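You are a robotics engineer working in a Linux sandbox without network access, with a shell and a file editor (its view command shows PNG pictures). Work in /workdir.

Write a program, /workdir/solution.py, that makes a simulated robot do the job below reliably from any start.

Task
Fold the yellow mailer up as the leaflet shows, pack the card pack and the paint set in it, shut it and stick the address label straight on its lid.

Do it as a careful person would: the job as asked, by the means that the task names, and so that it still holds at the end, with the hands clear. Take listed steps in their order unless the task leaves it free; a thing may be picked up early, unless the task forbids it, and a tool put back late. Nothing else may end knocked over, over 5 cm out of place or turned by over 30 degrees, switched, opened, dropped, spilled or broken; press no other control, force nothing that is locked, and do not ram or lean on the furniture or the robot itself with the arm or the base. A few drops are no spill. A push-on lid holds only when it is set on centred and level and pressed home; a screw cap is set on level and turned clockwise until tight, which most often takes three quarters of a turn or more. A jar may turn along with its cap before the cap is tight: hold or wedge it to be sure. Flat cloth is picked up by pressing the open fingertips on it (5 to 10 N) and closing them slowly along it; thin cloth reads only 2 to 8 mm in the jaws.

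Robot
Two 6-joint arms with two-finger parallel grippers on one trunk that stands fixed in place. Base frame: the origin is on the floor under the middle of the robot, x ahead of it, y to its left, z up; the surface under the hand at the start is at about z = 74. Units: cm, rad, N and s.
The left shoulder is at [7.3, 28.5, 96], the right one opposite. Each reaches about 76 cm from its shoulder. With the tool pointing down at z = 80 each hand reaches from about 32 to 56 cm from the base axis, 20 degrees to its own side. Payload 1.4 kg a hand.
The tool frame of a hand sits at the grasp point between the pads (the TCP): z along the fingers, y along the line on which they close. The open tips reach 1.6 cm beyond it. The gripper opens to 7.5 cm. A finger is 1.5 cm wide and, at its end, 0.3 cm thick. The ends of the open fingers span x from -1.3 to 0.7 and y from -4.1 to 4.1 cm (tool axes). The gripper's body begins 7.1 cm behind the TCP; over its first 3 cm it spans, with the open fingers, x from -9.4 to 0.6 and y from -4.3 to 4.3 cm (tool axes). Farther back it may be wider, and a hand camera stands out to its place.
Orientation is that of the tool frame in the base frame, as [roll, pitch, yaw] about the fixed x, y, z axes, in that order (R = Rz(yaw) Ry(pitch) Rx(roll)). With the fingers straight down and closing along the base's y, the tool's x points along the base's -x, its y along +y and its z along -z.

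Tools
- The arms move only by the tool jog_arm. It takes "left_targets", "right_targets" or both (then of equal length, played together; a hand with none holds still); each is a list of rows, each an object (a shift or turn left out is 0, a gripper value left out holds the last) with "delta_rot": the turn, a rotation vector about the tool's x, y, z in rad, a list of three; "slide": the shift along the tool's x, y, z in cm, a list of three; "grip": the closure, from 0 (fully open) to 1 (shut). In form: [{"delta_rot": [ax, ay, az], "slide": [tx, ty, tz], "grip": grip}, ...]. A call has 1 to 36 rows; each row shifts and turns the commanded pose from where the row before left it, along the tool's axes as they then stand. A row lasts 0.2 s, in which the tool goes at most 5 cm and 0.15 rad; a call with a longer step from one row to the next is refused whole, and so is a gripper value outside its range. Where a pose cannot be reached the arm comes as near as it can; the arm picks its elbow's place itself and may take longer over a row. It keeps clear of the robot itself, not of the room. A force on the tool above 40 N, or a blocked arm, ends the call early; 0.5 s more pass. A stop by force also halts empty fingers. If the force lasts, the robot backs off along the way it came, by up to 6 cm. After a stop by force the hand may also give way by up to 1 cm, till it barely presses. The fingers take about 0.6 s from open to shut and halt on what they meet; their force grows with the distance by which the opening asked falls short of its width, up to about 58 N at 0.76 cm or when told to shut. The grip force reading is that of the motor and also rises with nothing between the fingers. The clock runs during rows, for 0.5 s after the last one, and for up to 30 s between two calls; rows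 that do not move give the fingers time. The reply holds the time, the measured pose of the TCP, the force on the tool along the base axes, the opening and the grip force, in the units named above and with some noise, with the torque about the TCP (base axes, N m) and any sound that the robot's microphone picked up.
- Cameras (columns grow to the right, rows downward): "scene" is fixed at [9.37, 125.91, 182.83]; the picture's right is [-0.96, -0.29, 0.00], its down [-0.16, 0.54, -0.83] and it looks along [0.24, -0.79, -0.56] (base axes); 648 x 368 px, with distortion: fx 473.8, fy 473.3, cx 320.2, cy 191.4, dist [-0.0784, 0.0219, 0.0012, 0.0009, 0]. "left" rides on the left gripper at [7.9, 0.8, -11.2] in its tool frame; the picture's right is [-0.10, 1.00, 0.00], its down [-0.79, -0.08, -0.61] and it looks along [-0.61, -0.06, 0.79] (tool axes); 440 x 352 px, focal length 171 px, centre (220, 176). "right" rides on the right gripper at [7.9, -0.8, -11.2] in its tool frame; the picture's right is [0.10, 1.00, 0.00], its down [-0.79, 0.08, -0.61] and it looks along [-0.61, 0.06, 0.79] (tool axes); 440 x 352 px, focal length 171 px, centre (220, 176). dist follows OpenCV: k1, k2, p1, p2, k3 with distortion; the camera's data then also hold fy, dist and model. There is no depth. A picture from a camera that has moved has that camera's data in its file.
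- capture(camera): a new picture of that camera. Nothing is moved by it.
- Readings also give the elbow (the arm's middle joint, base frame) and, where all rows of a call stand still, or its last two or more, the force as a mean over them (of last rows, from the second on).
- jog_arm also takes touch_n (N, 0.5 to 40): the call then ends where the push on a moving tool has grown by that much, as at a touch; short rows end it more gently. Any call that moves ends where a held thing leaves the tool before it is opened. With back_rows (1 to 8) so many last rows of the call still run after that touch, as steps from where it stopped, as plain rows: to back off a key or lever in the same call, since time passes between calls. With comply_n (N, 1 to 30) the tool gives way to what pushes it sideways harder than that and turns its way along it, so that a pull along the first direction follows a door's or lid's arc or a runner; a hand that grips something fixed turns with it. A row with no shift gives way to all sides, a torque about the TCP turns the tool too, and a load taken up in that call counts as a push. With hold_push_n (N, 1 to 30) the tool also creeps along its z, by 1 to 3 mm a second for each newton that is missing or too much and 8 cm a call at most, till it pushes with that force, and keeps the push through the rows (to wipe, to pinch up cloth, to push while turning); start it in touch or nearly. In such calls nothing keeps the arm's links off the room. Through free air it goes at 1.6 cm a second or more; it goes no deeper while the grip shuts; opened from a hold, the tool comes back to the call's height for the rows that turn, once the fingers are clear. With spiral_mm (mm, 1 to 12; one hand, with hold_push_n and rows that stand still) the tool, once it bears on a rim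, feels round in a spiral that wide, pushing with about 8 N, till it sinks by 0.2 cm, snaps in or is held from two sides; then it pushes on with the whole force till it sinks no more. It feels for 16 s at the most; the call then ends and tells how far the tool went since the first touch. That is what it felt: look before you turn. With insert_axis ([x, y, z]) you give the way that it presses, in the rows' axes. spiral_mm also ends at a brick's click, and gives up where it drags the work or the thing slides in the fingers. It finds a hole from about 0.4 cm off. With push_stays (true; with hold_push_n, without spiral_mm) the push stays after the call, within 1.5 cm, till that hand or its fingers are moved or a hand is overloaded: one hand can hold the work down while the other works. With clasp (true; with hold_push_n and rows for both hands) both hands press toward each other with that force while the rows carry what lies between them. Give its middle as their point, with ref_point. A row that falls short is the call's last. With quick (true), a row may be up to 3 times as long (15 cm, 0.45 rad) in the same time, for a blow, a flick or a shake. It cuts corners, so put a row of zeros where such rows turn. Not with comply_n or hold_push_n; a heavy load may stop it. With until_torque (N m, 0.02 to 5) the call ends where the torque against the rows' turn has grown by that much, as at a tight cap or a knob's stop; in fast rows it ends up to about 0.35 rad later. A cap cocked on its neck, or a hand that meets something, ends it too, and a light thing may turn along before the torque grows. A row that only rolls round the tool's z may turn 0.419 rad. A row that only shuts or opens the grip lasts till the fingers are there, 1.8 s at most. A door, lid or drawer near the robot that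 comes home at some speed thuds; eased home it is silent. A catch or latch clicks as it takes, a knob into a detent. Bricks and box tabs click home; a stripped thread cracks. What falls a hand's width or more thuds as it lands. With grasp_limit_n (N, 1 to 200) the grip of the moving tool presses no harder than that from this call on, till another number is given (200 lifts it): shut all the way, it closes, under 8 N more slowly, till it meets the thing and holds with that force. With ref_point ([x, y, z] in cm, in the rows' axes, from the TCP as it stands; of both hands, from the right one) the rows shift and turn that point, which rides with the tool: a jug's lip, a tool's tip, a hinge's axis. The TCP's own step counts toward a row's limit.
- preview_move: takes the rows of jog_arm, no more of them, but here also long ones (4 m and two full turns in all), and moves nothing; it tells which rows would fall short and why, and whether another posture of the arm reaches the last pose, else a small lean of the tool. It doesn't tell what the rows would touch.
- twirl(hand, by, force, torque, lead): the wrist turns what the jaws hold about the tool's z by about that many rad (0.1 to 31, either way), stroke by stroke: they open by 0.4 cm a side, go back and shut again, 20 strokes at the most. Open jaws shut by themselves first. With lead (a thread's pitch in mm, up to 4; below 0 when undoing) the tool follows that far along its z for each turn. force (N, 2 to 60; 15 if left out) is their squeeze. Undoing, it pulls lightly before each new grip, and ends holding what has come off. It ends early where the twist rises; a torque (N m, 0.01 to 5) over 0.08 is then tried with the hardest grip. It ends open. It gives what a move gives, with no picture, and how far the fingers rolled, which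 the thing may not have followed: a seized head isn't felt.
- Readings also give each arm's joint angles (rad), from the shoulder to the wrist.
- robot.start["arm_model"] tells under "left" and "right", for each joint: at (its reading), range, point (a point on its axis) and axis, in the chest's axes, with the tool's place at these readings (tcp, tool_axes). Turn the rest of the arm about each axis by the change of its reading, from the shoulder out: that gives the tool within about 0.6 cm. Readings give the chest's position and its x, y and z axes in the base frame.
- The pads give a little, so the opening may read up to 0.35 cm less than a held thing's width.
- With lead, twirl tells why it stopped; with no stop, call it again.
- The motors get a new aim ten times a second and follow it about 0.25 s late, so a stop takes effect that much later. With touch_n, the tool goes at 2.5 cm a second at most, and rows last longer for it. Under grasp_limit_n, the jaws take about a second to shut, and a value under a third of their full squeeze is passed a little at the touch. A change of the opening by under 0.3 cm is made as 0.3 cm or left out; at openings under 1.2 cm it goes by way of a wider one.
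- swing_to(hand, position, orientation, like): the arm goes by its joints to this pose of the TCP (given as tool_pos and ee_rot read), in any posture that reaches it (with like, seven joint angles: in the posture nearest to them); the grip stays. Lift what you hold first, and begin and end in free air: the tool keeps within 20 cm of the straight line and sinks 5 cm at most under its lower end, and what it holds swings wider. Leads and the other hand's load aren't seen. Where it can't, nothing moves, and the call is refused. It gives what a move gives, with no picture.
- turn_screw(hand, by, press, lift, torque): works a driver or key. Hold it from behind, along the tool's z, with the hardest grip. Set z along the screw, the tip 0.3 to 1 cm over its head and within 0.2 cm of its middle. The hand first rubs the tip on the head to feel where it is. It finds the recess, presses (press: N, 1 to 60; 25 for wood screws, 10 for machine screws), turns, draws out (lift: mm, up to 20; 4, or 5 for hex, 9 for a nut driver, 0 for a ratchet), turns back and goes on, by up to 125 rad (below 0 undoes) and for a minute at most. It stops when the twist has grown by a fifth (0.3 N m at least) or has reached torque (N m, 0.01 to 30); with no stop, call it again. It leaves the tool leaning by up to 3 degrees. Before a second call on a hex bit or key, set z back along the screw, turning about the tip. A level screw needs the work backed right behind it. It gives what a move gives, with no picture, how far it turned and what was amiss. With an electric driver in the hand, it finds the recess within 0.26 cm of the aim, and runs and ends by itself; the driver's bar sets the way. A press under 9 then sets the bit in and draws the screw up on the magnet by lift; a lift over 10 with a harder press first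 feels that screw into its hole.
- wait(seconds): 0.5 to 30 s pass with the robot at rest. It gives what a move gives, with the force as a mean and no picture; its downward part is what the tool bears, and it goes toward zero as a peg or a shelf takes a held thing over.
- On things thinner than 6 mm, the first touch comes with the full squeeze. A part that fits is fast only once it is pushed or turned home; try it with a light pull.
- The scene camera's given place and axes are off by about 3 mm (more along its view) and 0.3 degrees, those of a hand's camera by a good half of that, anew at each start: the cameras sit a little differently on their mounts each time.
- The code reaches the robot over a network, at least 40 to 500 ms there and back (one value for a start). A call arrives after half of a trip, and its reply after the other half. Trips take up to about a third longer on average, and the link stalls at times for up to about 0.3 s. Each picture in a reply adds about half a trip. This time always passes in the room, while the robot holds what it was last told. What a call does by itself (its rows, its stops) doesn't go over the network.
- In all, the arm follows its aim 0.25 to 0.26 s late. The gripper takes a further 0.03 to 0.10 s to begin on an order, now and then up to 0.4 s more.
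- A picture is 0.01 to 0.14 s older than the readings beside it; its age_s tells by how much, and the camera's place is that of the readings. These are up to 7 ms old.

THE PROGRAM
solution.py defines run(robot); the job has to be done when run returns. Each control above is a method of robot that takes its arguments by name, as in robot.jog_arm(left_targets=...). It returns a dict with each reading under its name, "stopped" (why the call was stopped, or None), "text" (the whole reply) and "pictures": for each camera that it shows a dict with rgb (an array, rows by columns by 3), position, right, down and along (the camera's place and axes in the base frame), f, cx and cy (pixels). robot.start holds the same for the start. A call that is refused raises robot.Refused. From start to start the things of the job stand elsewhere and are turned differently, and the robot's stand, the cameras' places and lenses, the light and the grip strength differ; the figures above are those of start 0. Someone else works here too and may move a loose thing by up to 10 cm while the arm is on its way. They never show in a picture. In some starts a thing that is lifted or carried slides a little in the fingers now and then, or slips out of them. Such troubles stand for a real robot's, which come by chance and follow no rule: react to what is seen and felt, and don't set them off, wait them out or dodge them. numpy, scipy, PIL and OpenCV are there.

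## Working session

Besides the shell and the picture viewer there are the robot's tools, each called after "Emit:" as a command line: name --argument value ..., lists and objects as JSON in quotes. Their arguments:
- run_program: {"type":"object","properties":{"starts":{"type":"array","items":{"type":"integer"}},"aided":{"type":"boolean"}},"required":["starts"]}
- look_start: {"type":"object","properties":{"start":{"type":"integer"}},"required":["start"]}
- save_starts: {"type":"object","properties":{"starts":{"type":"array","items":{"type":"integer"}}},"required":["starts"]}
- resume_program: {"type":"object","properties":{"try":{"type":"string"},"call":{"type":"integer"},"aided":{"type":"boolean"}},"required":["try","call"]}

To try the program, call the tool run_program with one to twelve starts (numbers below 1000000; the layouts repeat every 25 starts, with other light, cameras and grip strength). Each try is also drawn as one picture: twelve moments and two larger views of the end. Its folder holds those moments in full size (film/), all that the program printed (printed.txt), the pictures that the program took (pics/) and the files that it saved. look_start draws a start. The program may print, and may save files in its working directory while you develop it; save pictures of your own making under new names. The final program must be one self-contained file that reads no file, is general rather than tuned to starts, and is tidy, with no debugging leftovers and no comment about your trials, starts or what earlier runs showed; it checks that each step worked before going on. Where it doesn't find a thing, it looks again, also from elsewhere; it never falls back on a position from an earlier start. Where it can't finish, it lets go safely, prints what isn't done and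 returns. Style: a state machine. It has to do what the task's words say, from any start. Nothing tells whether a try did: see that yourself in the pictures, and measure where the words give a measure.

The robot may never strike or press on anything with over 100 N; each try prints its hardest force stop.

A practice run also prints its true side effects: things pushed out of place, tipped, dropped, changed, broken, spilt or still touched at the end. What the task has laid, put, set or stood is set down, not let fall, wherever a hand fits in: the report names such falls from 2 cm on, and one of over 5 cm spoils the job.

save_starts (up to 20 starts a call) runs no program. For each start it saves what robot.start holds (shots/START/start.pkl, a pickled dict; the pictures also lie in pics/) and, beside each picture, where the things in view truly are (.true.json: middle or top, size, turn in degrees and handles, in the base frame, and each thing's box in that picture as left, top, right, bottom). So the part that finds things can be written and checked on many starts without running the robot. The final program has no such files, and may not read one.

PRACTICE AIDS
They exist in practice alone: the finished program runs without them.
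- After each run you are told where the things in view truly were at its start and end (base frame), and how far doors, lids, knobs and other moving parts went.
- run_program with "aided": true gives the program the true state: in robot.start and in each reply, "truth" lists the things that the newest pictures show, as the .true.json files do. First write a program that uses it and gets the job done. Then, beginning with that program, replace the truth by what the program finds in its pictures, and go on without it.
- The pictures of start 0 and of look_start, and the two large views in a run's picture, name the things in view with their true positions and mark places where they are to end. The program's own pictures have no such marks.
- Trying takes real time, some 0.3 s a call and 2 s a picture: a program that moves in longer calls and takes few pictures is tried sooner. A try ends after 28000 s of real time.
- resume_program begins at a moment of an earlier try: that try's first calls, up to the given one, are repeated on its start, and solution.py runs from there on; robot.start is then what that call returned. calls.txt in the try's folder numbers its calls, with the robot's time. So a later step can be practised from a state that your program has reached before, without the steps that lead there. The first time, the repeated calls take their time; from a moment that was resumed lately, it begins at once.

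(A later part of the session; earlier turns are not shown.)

Emit:
run_program --starts '[1,2,6,8,11,21]' --aided true

```text
start 1: the program ran to its end; ended at 528 s after 307 calls; force stops 1, the hardest at 40 N; side effects: none; picture: runs/069_start1/film.png
truly, at the start (base frame, cm): yellow mailer middle [36.7, 1.4, 74.1], turned -88.0 degrees; card pack middle [44.5, -31.8, 76.0], turned -172.0 degrees; yellow mailer inside top [37.1, 1.4, 74.3], turned -88.0 degrees; paint set middle [45.1, -41.8, 76.0], turned -179.0 degrees; address label middle [42.7, 30.3, 81.5], turned -73.0 degrees; yellow mailer left front ear middle [27.6, 12.8, 74.1], turned to -0.0 degrees (shut 90.0, open 0.0); yellow mailer left outer wall middle [36.4, 13.8, 74.1], turned to -0.0 degrees (shut 90.0, open 0.0); yellow mailer left wall top middle [36.3, 17.2, 74.1], turned to 0.0 degrees (shut 90.0, open 0.0); yellow mailer front wall middle [27.8, 1.2, 74.1], turned to 0.0 degrees (shut 90.0, open 0.0); yellow mailer left inner wall middle [36.2, 20.5, 74.1], turned to 0.0 degrees (shut 90.0, open 0.0); yellow mailer left back ear middle [45.2, 13.3, 74.1], turned to 0.0 degrees (shut 90.0, open 0.0); yellow mailer back wall middle [45.7, 1.7, 74.1], turned to -0.0 degrees (shut 90.0, open 0.0); yellow mailer right inner wall middle [37.2, -17.7, 74.1], turned to 0.0 degrees (shut 90.0, open 0.0); yellow mailer right wall top middle [37.1, -14.3, 74.1], turned to 0.0 degrees (shut 90.0, open 0.0); yellow mailer right front ear middle [28.2, -10.4, 74.1], turned to -0.0 degrees (shut 90.0, open 0.0); yellow mailer right outer wall middle [37.1, -11.0, 74.1], turned to -0.0 degrees (shut 90.0, open 0.0)
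truly, at the end (base frame, cm): yellow mailer middle [36.1, 0.6, 74.1], turned -93.0 degrees; card pack middle [44.5, -31.8, 76.0], turned -172.0 degrees; yellow mailer inside top [36.5, 0.5, 74.3], turned -93.0 degrees; paint set middle [45.1, -41.8, 76.0], turned -179.0 degrees; address label middle [42.7, 30.3, 81.5], turned -73.0 degrees; yellow mailer right inner wall middle [35.4, -14.2, 82.0], turned to 26.5 degrees (shut 90.0, open 0.0); yellow mailer left inner wall middle [36.9, 17.5, 77.6], turned to 68.2 degrees (shut 90.0, open 0.0); yellow mailer right wall top middle [35.4, -13.1, 78.9], turned to -1.1 degrees (shut 90.0, open 0.0); label feeder middle [46.3, 31.5, 77.7], turned -73.0 degrees; small goods board middle [44.8, -36.8, 74.5], turned -176.0 degrees; yellow mailer left wall top middle [36.8, 16.3, 74.7], turned to 0.4 degrees (shut 90.0, open 0.0); yellow mailer left front ear middle [29.2, 12.5, 76.7], turned to -8.0 degrees (shut 90.0, open 0.0); yellow mailer right outer wall middle [35.5, -10.8, 76.4], turned to 47.6 degrees (shut 90.0, open 0.0); yellow mailer right front ear middle [28.0, -10.6, 76.6], turned to -10.2 degrees (shut 90.0, open 0.0); yellow mailer left outer wall middle [36.6, 12.9, 74.4], turned to 4.9 degrees (shut 90.0, open 0.0); folded painting t-shirt middle [42.0, 51.5, 77.1], turned -89.0 degrees
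truly, parts that move: yellow mailer left front ear turns from 90 (shut) to 0 (open) degrees: -0 at the start, -22.7 to -0 on the way, -8 at the end; yellow mailer left outer wall turns from 90 (shut) to 0 (open) degrees: -0 at the start, -0.4 to 18.4 on the way, 4.9 at the end; yellow mailer left wall top turns from 90 (shut) to 0 (open) degrees: 0 at the start, -0.9 to 9.3 on the way, 0.4 at the end; yellow mailer front wall turns from 90 (shut) to 0 (open) degrees: 0 at the start, 0 to 144.9 on the way, 65.8 at the end; yellow mailer left inner wall turns from 90 (shut) to 0 (open) degrees: 0 at the start, -0.1 to 134.7 on the way, 68.2 at the end; yellow mailer left back ear turns from 90 (shut) to 0 (open) degrees: 0 at the start, 0 to 132.8 on the way, 56.1 at the end; yellow mailer back wall turns from 90 (shut) to 0 (open) degrees: -0 at the start, -0.4 to 4.2 on the way, -0 at the end; yellow mailer right inner wall turns from 90 (shut) to 0 (open) degrees: 0 at the start, 0 to 134.8 on the way, 26.5 at the end
END raise the back wall

start 2: the program ran to its end; ended at 171 s after 107 calls; force stops 0; side effects: none; picture: runs/069_start2/film.png
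truly, at the start (base frame, cm): yellow mailer middle [48.1, -11.2, 74.2], turned -112.0 degrees; card pack middle [39.3, -39.4, 76.0], turned -136.0 degrees; yellow mailer inside top [48.5, -11.4, 74.3], turned -112.0 degrees; paint set middle [45.8, -47.0, 76.0], turned -143.0 degrees; address label middle [44.7, 23.5, 81.5], turned -79.0 degrees; yellow mailer right inner wall middle [40.8, -28.9, 74.1], turned to -0.0 degrees (shut 90.0, open 0.0); yellow mailer right wall top middle [42.1, -25.8, 74.2], turned to -0.0 degrees (shut 90.0, open 0.0); yellow mailer right front ear middle [35.5, -18.6, 74.2], turned to -0.0 degrees (shut 90.0, open 0.0); yellow mailer right outer wall middle [43.4, -22.7, 74.2], turned to 0.0 degrees (shut 90.0, open 0.0); small goods board middle [42.6, -43.2, 74.6], turned -140.0 degrees; yellow mailer left front ear middle [44.3, 2.8, 74.2], turned to -0.0 degrees (shut 90.0, open 0.0); yellow mailer front wall middle [39.8, -7.9, 74.2], turned to -0.0 degrees (shut 90.0, open 0.0); yellow mailer right back ear middle [51.8, -25.3, 74.1], turned to 0.0 degrees (shut 90.0, open 0.0); yellow mailer left outer wall middle [52.8, 0.2, 74.2], turned to -0.0 degrees (shut 90.0, open 0.0); yellow mailer back wall middle [56.4, -14.7, 74.1], turned to 0.0 degrees (shut 90.0, open 0.0); yellow mailer right lid wing middle [60.6, -27.7, 74.1], turned to 0.0 degrees (shut 90.0, open 0.0)
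truly, at the end (base frame, cm): yellow mailer middle [48.1, -11.2, 74.2], turned -112.0 degrees; card pack middle [39.3, -39.4, 76.0], turned -136.0 degrees; yellow mailer inside top [48.5, -11.4, 74.3], turned -112.0 degrees; paint set middle [45.8, -47.0, 76.0], turned -143.0 degrees; address label middle [44.7, 23.5, 81.5], turned -79.0 degrees; yellow mailer right inner wall middle [40.8, -28.9, 74.1], turned to -0.0 degrees (shut 90.0, open 0.0); yellow mailer right wall top middle [42.1, -25.8, 74.2], turned to -0.0 degrees (shut 90.0, open 0.0); yellow mailer right front ear middle [35.5, -18.6, 74.2], turned to -0.0 degrees (shut 90.0, open 0.0); yellow mailer right outer wall middle [43.4, -22.7, 74.2], turned to 0.0 degrees (shut 90.0, open 0.0); label feeder middle [48.4, 24.3, 77.7], turned -79.0 degrees; small goods board middle [42.6, -43.2, 74.6], turned -140.0 degrees; folded painting t-shirt middle [47.0, 46.5, 77.1], turned -89.0 degrees; yellow mailer right back ear middle [51.8, -25.3, 74.1], turned to 0.0 degrees (shut 90.0, open 0.0); folded painting t-shirt middle [48.0, 46.9, 75.0], turned -91.0 degrees; yellow mailer front wall middle [39.8, -7.9, 74.2], turned to -0.0 degrees (shut 90.0, open 0.0); yellow mailer back wall middle [56.4, -14.7, 74.1], turned to 0.0 degrees (shut 90.0, open 0.0)
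truly, parts that move: yellow mailer right inner wall turns from 90 (shut) to 0 (open) degrees: -0 at the start, -0 to -0 on the way, -0 at the end; yellow mailer right wall top turns from 90 (shut) to 0 (open) degrees: -0 at the start, -0 to -0 on the way, -0 at the end; yellow mailer right front ear turns from 90 (shut) to 0 (open) degrees: -0 at the start, -0 to -0 on the way, -0 at the end; yellow mailer right outer wall turns from 90 (shut) to 0 (open) degrees: 0 at the start, 0 to 0 on the way, 0 at the end; yellow mailer left front ear turns from 90 (shut) to 0 (open) degrees: -0 at the start, -0 to -0 on the way, -0 at the end; yellow mailer front wall turns from 90 (shut) to 0 (open) degrees: -0 at the start, -0 to -0 on the way, -0 at the end; yellow mailer right back ear turns from 90 (shut) to 0 (open) degrees: 0 at the start, 0 to 0 on the way, 0 at the end; yellow mailer left outer wall turns from 90 (shut) to 0 (open) degrees: -0 at the start, -0 to -0 on the way, -0 at the end
END calibrate the arms

start 6: the program ran to its end; ended at 228 s after 109 calls; force stops 0; side effects: none; picture: runs/069_start6/film.png
truly, at the start (base frame, cm): yellow mailer middle [39.2, -15.2, 74.2], turned -58.0 degrees; card pack middle [56.7, -36.1, 76.1], turned 108.0 degrees; yellow mailer inside top [39.5, -15.0, 74.3], turned -58.0 degrees; paint set middle [46.9, -38.5, 76.1], turned 101.0 degrees; address label middle [40.2, 25.4, 81.5], turned -115.0 degrees; yellow mailer left inner wall middle [29.1, 1.1, 74.2], turned to -0.0 degrees (shut 90.0, open 0.0); yellow mailer left wall top middle [30.9, -1.7, 74.2], turned to -0.0 degrees (shut 90.0, open 0.0); yellow mailer left outer wall middle [32.7, -4.6, 74.2], turned to -0.0 degrees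 (shut 90.0, open 0.0); yellow mailer left front ear middle [25.6, -9.9, 74.1], turned to -0.0 degrees (shut 90.0, open 0.0); yellow mailer left back ear middle [40.6, -0.6, 74.2], turned to 0.0 degrees (shut 90.0, open 0.0); yellow mailer front wall middle [31.6, -19.9, 74.1], turned to 0.0 degrees (shut 90.0, open 0.0); yellow mailer right front ear middle [37.8, -29.7, 74.1], turned to -0.0 degrees (shut 90.0, open 0.0); yellow mailer right outer wall middle [45.7, -25.7, 74.2], turned to 0.0 degrees (shut 90.0, open 0.0); yellow mailer left lid wing middle [48.9, 3.1, 74.2], turned to -0.0 degrees (shut 90.0, open 0.0); yellow mailer back wall middle [46.8, -10.4, 74.2], turned to -0.0 degrees (shut 90.0, open 0.0); yellow mailer right wall top middle [47.5, -28.6, 74.2], turned to -0.0 degrees (shut 90.0, open 0.0)
truly, at the end (base frame, cm): yellow mailer middle [39.2, -15.2, 74.2], turned -58.0 degrees; card pack middle [56.7, -36.1, 76.1], turned 108.0 degrees; yellow mailer inside top [39.5, -15.0, 74.3], turned -58.0 degrees; paint set middle [46.9, -38.5, 76.1], turned 101.0 degrees; address label middle [40.2, 25.4, 81.5], turned -115.0 degrees; label feeder middle [43.7, 23.8, 77.7], turned -115.0 degrees; yellow mailer right front ear middle [37.8, -29.7, 74.1], turned to -0.0 degrees (shut 90.0, open 0.0); yellow mailer front wall middle [31.6, -19.9, 74.1], turned to 0.0 degrees (shut 90.0, open 0.0); yellow mailer right outer wall middle [45.7, -25.7, 74.2], turned to 0.0 degrees (shut 90.0, open 0.0); yellow mailer right wall top middle [47.5, -28.6, 74.2], turned to -0.0 degrees (shut 90.0, open 0.0); folded painting t-shirt middle [42.0, 46.5, 77.1], turned -89.0 degrees; yellow mailer right inner wall middle [49.3, -31.4, 74.1], turned to -0.0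 degrees (shut 90.0, open 0.0); folded painting t-shirt middle [43.0, 46.9, 75.0], turned -91.0 degrees; small goods board middle [51.8, -37.3, 74.6], turned 104.0 degrees; yellow mailer left front ear middle [25.6, -9.9, 74.1], turned to -0.0 degrees (shut 90.0, open 0.0); yellow mailer right back ear middle [52.8, -20.4, 74.2], turned to -0.0 degrees (shut 90.0, open 0.0)
truly, parts that move: yellow mailer left inner wall turns from 90 (shut) to 0 (open) degrees: -0 at the start, -0 to -0 on the way, -0 at the end; yellow mailer left wall top turns from 90 (shut) to 0 (open) degrees: -0 at the start, -0 to -0 on the way, -0 at the end; yellow mailer left outer wall turns from 90 (shut) to 0 (open) degrees: -0 at the start, -0 to -0 on the way, -0 at the end; yellow mailer left front ear turns from 90 (shut) to 0 (open) degrees: -0 at the start, -0 to -0 on the way, -0 at the end; yellow mailer left back ear turns from 90 (shut) to 0 (open) degrees: 0 at the start, 0 to 0 on the way, 0 at the end; yellow mailer front wall turns from 90 (shut) to 0 (open) degrees: 0 at the start, 0 to 0 on the way, 0 at the end; yellow mailer right front ear turns from 90 (shut) to 0 (open) degrees: -0 at the start, -0 to -0 on the way, -0 at the end; yellow mailer right outer wall turns from 90 (shut) to 0 (open) degrees: 0 at the start, 0 to 0 on the way, 0 at the end
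END calibrate the arms

start 8: the program ran to its end; ended at 208 s after 107 calls; force stops 0; side effects: none; picture: runs/069_start8/film.png
truly, at the start (base frame, cm): yellow mailer middle [39.2, 3.2, 74.1], turned -128.0 degrees; card pack middle [31.6, -29.0, 76.0], turned -87.0 degrees; yellow mailer inside top [39.5, 3.0, 74.3], turned -128.0 degrees; paint set middle [41.6, -29.1, 76.0], turned -94.0 degrees; address label middle [33.5, 35.7, 81.5], turned -79.0 degrees; yellow mailer front wall middle [32.1, 8.7, 74.1], turned to 0.0 degrees (shut 90.0, open 0.0); small goods board middle [36.6, -29.0, 74.5], turned -91.0 degrees; yellow mailer left front ear middle [39.3, 17.8, 74.1], turned to -0.0 degrees (shut 90.0, open 0.0); yellow mailer right back ear middle [39.0, -11.3, 74.1], turned to 0.0 degrees (shut 90.0, open 0.0); yellow mailer right inner wall middle [27.4, -11.9, 74.1], turned to 0.0 degrees (shut 90.0, open 0.0); yellow mailer right wall top middle [29.5, -9.2, 74.1], turned to 0.0 degrees (shut 90.0, open 0.0); yellow mailer right outer wall middle [31.6, -6.6, 74.1], turned to -0.0 degrees (shut 90.0, open 0.0); yellow mailer right lid wing middle [46.8, -16.0, 74.1], turned to 0.0 degrees (shut 90.0, open 0.0); yellow mailer right front ear middle [25.1, -0.5, 74.1], turned to -0.0 degrees (shut 90.0, open 0.0); yellow mailer left outer wall middle [46.8, 13.0, 74.1], turned to -0.0 degrees (shut 90.0, open 0.0); yellow mailer left wall top middle [48.9, 15.7, 74.1], turned to 0.0 degrees (shut 90.0, open 0.0)
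truly, at the end (base frame, cm): yellow mailer middle [39.2, 3.2, 74.1], turned -128.0 degrees; card pack middle [31.6, -29.0, 76.0], turned -87.0 degrees; yellow mailer inside top [39.5, 3.0, 74.3], turned -128.0 degrees; paint set middle [41.6, -29.1, 76.0], turned -94.0 degrees; address label middle [33.5, 35.7, 81.5], turned -79.0 degrees; label feeder middle [37.2, 36.4, 77.7], turned -79.0 degrees; small goods board middle [36.6, -29.0, 74.5], turned -91.0 degrees; yellow mailer left front ear middle [39.3, 17.8, 74.1], turned to -0.0 degrees (shut 90.0, open 0.0); yellow mailer right inner wall middle [27.4, -11.9, 74.1], turned to 0.0 degrees (shut 90.0, open 0.0); yellow mailer right back ear middle [39.0, -11.3, 74.1], turned to 0.0 degrees (shut 90.0, open 0.0); yellow mailer right wall top middle [29.5, -9.2, 74.1], turned to 0.0 degrees (shut 90.0, open 0.0); yellow mailer front wall middle [32.1, 8.7, 74.1], turned to 0.0 degrees (shut 90.0, open 0.0); yellow mailer right lid wing middle [46.8, -16.0, 74.1], turned to 0.0 degrees (shut 90.0, open 0.0); yellow mailer left wall top middle [48.9, 15.7, 74.1], turned to 0.0 degrees (shut 90.0, open 0.0); yellow mailer left inner wall middle [50.9, 18.3, 74.1], turned to 0.0 degrees (shut 90.0, open 0.0); yellow mailer left outer wall middle [46.8, 13.0, 74.1], turned to -0.0 degrees (shut 90.0, open 0.0)
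truly, parts that move: yellow mailer front wall turns from 90 (shut) to 0 (open) degrees: 0 at the start, 0 to 0 on the way, 0 at the end; yellow mailer left front ear turns from 90 (shut) to 0 (open) degrees: -0 at the start, -0 to -0 on the way, -0 at the end; yellow mailer right back ear turns from 90 (shut) to 0 (open) degrees: 0 at the start, 0 to 0 on the way, 0 at the end; yellow mailer right inner wall turns from 90 (shut) to 0 (open) degrees: 0 at the start, 0 to 0 on the way, 0 at the end; yellow mailer right wall top turns from 90 (shut) to 0 (open) degrees: 0 at the start, 0 to 0 on the way, 0 at the end; yellow mailer right outer wall turns from 90 (shut) to 0 (open) degrees: -0 at the start, -0 to -0 on the way, -0 at the end; yellow mailer right lid wing turns from 90 (shut) to 0 (open) degrees: 0 at the start, 0 to 0 on the way, 0 at the end; yellow mailer right front ear turns from 90 (shut) to 0 (open) degrees: -0 at the start, -0 to -0 on the way, -0 at the end
END calibrate the arms

start 11: the program ran to its end; ended at 675 s after 404 calls; force stops 2, the hardest at 40 N; side effects: none; picture: runs/069_start11/film.png
truly, at the start (base frame, cm): yellow mailer middle [46.0, -7.9, 74.1], turned -119.0 degrees; card pack middle [42.3, -38.6, 76.0], turned -99.0 degrees; yellow mailer inside top [46.3, -8.1, 74.3], turned -119.0 degrees; paint set middle [52.0, -40.8, 76.0], turned -106.0 degrees; address label middle [41.8, 24.9, 81.5], turned -78.0 degrees; yellow mailer front wall middle [38.2, -3.6, 74.1], turned to 0.0 degrees (shut 90.0, open 0.0); yellow mailer right front ear middle [32.7, -13.8, 74.1], turned to -0.0 degrees (shut 90.0, open 0.0); yellow mailer left front ear middle [43.9, 6.5, 74.1], turned to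 -0.0 degrees (shut 90.0, open 0.0); yellow mailer right inner wall middle [36.8, -24.6, 74.1], turned to 0.0 degrees (shut 90.0, open 0.0); yellow mailer right wall top middle [38.4, -21.7, 74.1], turned to 0.0 degrees (shut 90.0, open 0.0); yellow mailer right outer wall middle [40.0, -18.7, 74.1], turned to -0.0 degrees (shut 90.0, open 0.0); yellow mailer right back ear middle [48.1, -22.3, 74.1], turned to 0.0 degrees (shut 90.0, open 0.0); yellow mailer left outer wall middle [52.0, 3.0, 74.1], turned to -0.0 degrees (shut 90.0, open 0.0); yellow mailer left wall top middle [53.6, 6.0, 74.1], turned to 0.0 degrees (shut 90.0, open 0.0); small goods board middle [47.2, -39.7, 74.5], turned -103.0 degrees; label feeder middle [45.6, 25.7, 77.7], turned -78.0 degrees
truly, at the end (base frame, cm): yellow mailer middle [36.6, -13.9, 74.1], turned -98.0 degrees; card pack middle [42.3, -38.6, 76.0], turned -99.0 degrees; yellow mailer inside top [37.0, -14.0, 74.3], turned -98.0 degrees; paint set middle [52.0, -40.8, 76.0], turned -106.0 degrees; address label middle [41.8, 24.9, 81.5], turned -78.0 degrees; yellow mailer back wall middle [45.5, -15.2, 74.2], turned to 0.0 degrees (shut 90.0, open 0.0); yellow mailer right outer wall middle [34.8, -26.2, 74.4], turned to 4.5 degrees (shut 90.0, open 0.0); yellow mailer right back ear middle [43.9, -25.3, 76.4], turned to 60.8 degrees (shut 90.0, open 0.0); yellow mailer front wall middle [30.3, -13.0, 77.1], turned to 81.6 degrees (shut 90.0, open 0.0); yellow mailer right front ear middle [28.3, -24.4, 77.0], turned to -7.5 degrees (shut 90.0, open 0.0); yellow mailer right wall top middle [34.4, -29.5, 74.7], turned to 0.4 degrees (shut 90.0, open 0.0); yellow mailer right inner wall middle [34.1, -31.3, 77.3],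 turned to 56.5 degrees (shut 90.0, open 0.0); yellow mailer left back ear middle [46.6, -6.3, 76.8], turned to 91.6 degrees (shut 90.0, open 0.0); yellow mailer lid middle [54.2, -16.4, 74.2], turned to -0.0 degrees (shut 90.0, open 0.0); yellow mailer left outer wall middle [38.3, -1.6, 74.2], turned to 0.5 degrees (shut 90.0, open 0.0); yellow mailer right lid wing middle [52.8, -26.8, 74.2], turned to 1.2 degrees (shut 90.0, open 0.0)
truly, parts that move: yellow mailer front wall turns from 90 (shut) to 0 (open) degrees: 0 at the start, 0 to 144 on the way, 81.6 at the end; yellow mailer right front ear turns from 90 (shut) to 0 (open) degrees: -0 at the start, -20.5 to -0 on the way, -7.5 at the end; yellow mailer left front ear turns from 90 (shut) to 0 (open) degrees: -0 at the start, -20.4 to 19.2 on the way, -0.1 at the end; yellow mailer right inner wall turns from 90 (shut) to 0 (open) degrees: 0 at the start, 0 to 116.7 on the way, 56.5 at the end; yellow mailer right wall top turns from 90 (shut) to 0 (open) degrees: 0 at the start, -0.7 to 9 on the way, 0.4 at the end; yellow mailer right outer wall turns from 90 (shut) to 0 (open) degrees: -0 at the start, -0.3 to 18.3 on the way, 4.5 at the end; yellow mailer right back ear turns from 90 (shut) to 0 (open) degrees: 0 at the start, 0 to 123.6 on the way, 60.8 at the end; yellow mailer left outer wall turns from 90 (shut) to 0 (open) degrees: -0 at the start, -2.1 to 2.6 on the way, 0.5 at the end
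END raise the first side wall

start 21: the program ran to its end; ended at 194 s after 100 calls; force stops 0; side effects: parcel front is still touched; picture: runs/069_start21/film.png
truly, at the start (base frame, cm): yellow mailer middle [44.4, 3.1, 74.2], turned -106.0 degrees; card pack middle [45.2, -24.6, 76.0], turned -84.0 degrees; yellow mailer inside top [44.8, 3.0, 74.3], turned -106.0 degrees; paint set middle [55.2, -24.3, 76.0], turned -91.0 degrees; address label middle [51.1, 39.3, 81.5], turned -77.0 degrees; yellow mailer left front ear middle [39.0, 16.6, 74.2], turned to -0.0 degrees (shut 90.0, open 0.0); yellow mailer left outer wall middle [47.7, 15.0, 74.2], turned to -0.0 degrees (shut 90.0, open 0.0); yellow mailer front wall middle [35.8, 5.5, 74.2], turned to -0.0 degrees (shut 90.0, open 0.0); yellow mailer left wall top middle [48.6, 18.3, 74.2], turned to -0.0 degrees (shut 90.0, open 0.0); yellow mailer left inner wall middle [49.5, 21.5, 74.2], turned to -0.0 degrees (shut 90.0, open 0.0); yellow mailer left back ear middle [56.0, 11.9, 74.1], turned to 0.0 degrees (shut 90.0, open 0.0); yellow mailer right front ear middle [32.8, -5.7, 74.2], turned to -0.0 degrees (shut 90.0, open 0.0); yellow mailer back wall middle [53.0, 0.7, 74.1], turned to 0.0 degrees (shut 90.0, open 0.0); label feeder middle [54.8, 40.2, 77.7], turned -77.0 degrees; yellow mailer right outer wall middle [41.1, -8.9, 74.2], turned to 0.0 degrees (shut 90.0, open 0.0); yellow mailer left lid wing middle [64.4, 8.4, 74.1], turned to 0.0 degrees (shut 90.0, open 0.0)
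truly, at the end (base frame, cm): yellow mailer middle [46.1, 22.4, 92.0], turned -51.0 degrees; card pack middle [45.2, -24.6, 76.0], turned -85.0 degrees; yellow mailer inside top [46.5, 22.6, 91.8], turned -51.0 degrees; paint set middle [55.2, -24.3, 76.0], turned -91.0 degrees; address label middle [51.1, 39.3, 81.5], turned -77.0 degrees; yellow mailer front wall middle [39.8, 23.4, 97.3], turned to 44.7 degrees (shut 90.0, open 0.0); yellow mailer left front ear middle [34.4, 30.2, 89.7], turned to -0.1 degrees (shut 90.0, open 0.0); yellow mailer left outer wall middle [40.2, 29.8, 83.8], turned to 1.0 degrees (shut 90.0, open 0.0); yellow mailer left wall top middle [38.6, 31.8, 81.7], turned to 1.3 degrees (shut 90.0, open 0.0); yellow mailer right front ear middle [45.4, 16.5, 104.9], turned to 0.0 degrees (shut 90.0, open 0.0); yellow mailer left inner wall middle [37.1, 33.9, 79.6], turned to 1.4 degrees (shut 90.0, open 0.0); yellow mailer right outer wall middle [52.0, 15.2, 100.1], turned to 0.1 degrees (shut 90.0, open 0.0); yellow mailer back wall middle [53.7, 23.5, 87.4], turned to 4.7 degrees (shut 90.0, open 0.0); yellow mailer left back ear middle [48.1, 30.3, 79.8], turned to 1.3 degrees (shut 90.0, open 0.0); yellow mailer right back ear middle [59.1, 16.7, 95.0], turned to 0.1 degrees (shut 90.0, open 0.0); yellow mailer right inner wall middle [55.2, 11.2, 104.5], turned to -0.1 degrees (shut 90.0, open 0.0)
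truly, parts that move: yellow mailer left front ear turns from 90 (shut) to 0 (open) degrees: -0 at the start, -0.1 to -0 on the way, -0.1 at the end; yellow mailer left outer wall turns from 90 (shut) to 0 (open) degrees: -0 at the start, -0 to 1.1 on the way, 1 at the end; yellow mailer front wall turns from 90 (shut) to 0 (open) degrees: -0 at the start, -0 to 65.1 on the way, 44.7 at the end; yellow mailer left wall top turns from 90 (shut) to 0 (open) degrees: -0 at the start, -0 to 1.3 on the way, 1.3 at the end; yellow mailer left inner wall turns from 90 (shut) to 0 (open) degrees: -0 at the start, -0 to 1.4 on the way, 1.4 at the end; yellow mailer left back ear turns from 90 (shut) to 0 (open) degrees: 0 at the start, 0 to 1.3 on the way, 1.3 at the end; yellow mailer right front ear turns from 90 (shut) to 0 (open) degrees: -0 at the start, -0 to -0 on the way, 0 at the end; yellow mailer back wall turns from 90 (shut) to 0 (open) degrees: 0 at the start, 0 to 4.8 on the way, 4.7 at the end
END make room to crease
```

```bash
cd /workdir; wc -l src/*.py dev/*.py; for s in 2 6 8; do echo "--- $s"; grep -E "Could not|SURVEY|== CK|CAL" runs/069_start$s/out.txt | cut -c1-250 | head -20; tail -5 runs/069_start$s/printed.txt | cut -c1-250; done
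```

```text
   324 src/a_geo.py
   291 src/b_arm.py
   309 src/c_see.py
    83 src/c_spot.py
   167 src/c_watch.py
   474 src/d_fold.py
   146 src/e_pack.py
    80 src/f_label.py
   414 src/g_job.py
    31 dev/dry.py
     7 dev/ed.py
    83 dev/h.py
   119 dev/hj.py
    19 dev/mont.py
    25 dev/off.py
     3 dev/offrun.py
    12 dev/p1.py
     7 dev/p2.py
     6 dev/sm.py
    23 dev/t2.py
    20 dev/t3.py
    15 dev/t5.py
    13 dev/t6.py
    19 dev/vl.py
  2690 total
--- 2
== CK 0 find the mailer t=0 
== CK 5 calibrate the arms t=6 
Could not calibrate the arms: the mailer does not lie where it did.
== CK 26 calibrate the arms t=38 
Could not calibrate the arms: the mailer does not lie where it did.
== CK 47 calibrate the arms t=67 
Could not calibrate the arms: the mailer does not lie where it did.
== CK 68 calibrate the arms t=99 
Could not calibrate the arms: the mailer does not lie where it did.
== CK 89 calibrate the arms t=136 
Could not calibrate the arms: the mailer does not lie where it did.
END calibrate the arms
--- 6
== CK 0 find the mailer t=0 
== CK 5 calibrate the arms t=7 
Could not calibrate the arms: the mailer moved while it was being measured.
== CK 28 calibrate the arms t=52 
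Could not calibrate the arms: the mailer moved while it was being measured.
== CK 49 calibrate the arms t=92 
Could not calibrate the arms: the mailer moved while it was being measured.
== CK 70 calibrate the arms t=139 
Could not calibrate the arms: the mailer moved while it was being measured.
== CK 91 calibrate the arms t=186 
Could not calibrate the arms: the mailer moved while it was being measured.
END calibrate the arms
--- 8
== CK 0 find the mailer t=0 
== CK 5 calibrate the arms t=6 
Could not calibrate the arms: the mailer does not lie where it did.
== CK 26 calibrate the arms t=48 
Could not calibrate the arms: the mailer does not lie where it did.
== CK 47 calibrate the arms t=90 
Could not calibrate the arms: the mailer does not lie where it did.
== CK 68 calibrate the arms t=128 
Could not calibrate the arms: the mailer does not lie where it did.
== CK 89 calibrate the arms t=171 
Could not calibrate the arms: the mailer does not lie where it did.
END calibrate the arms
```

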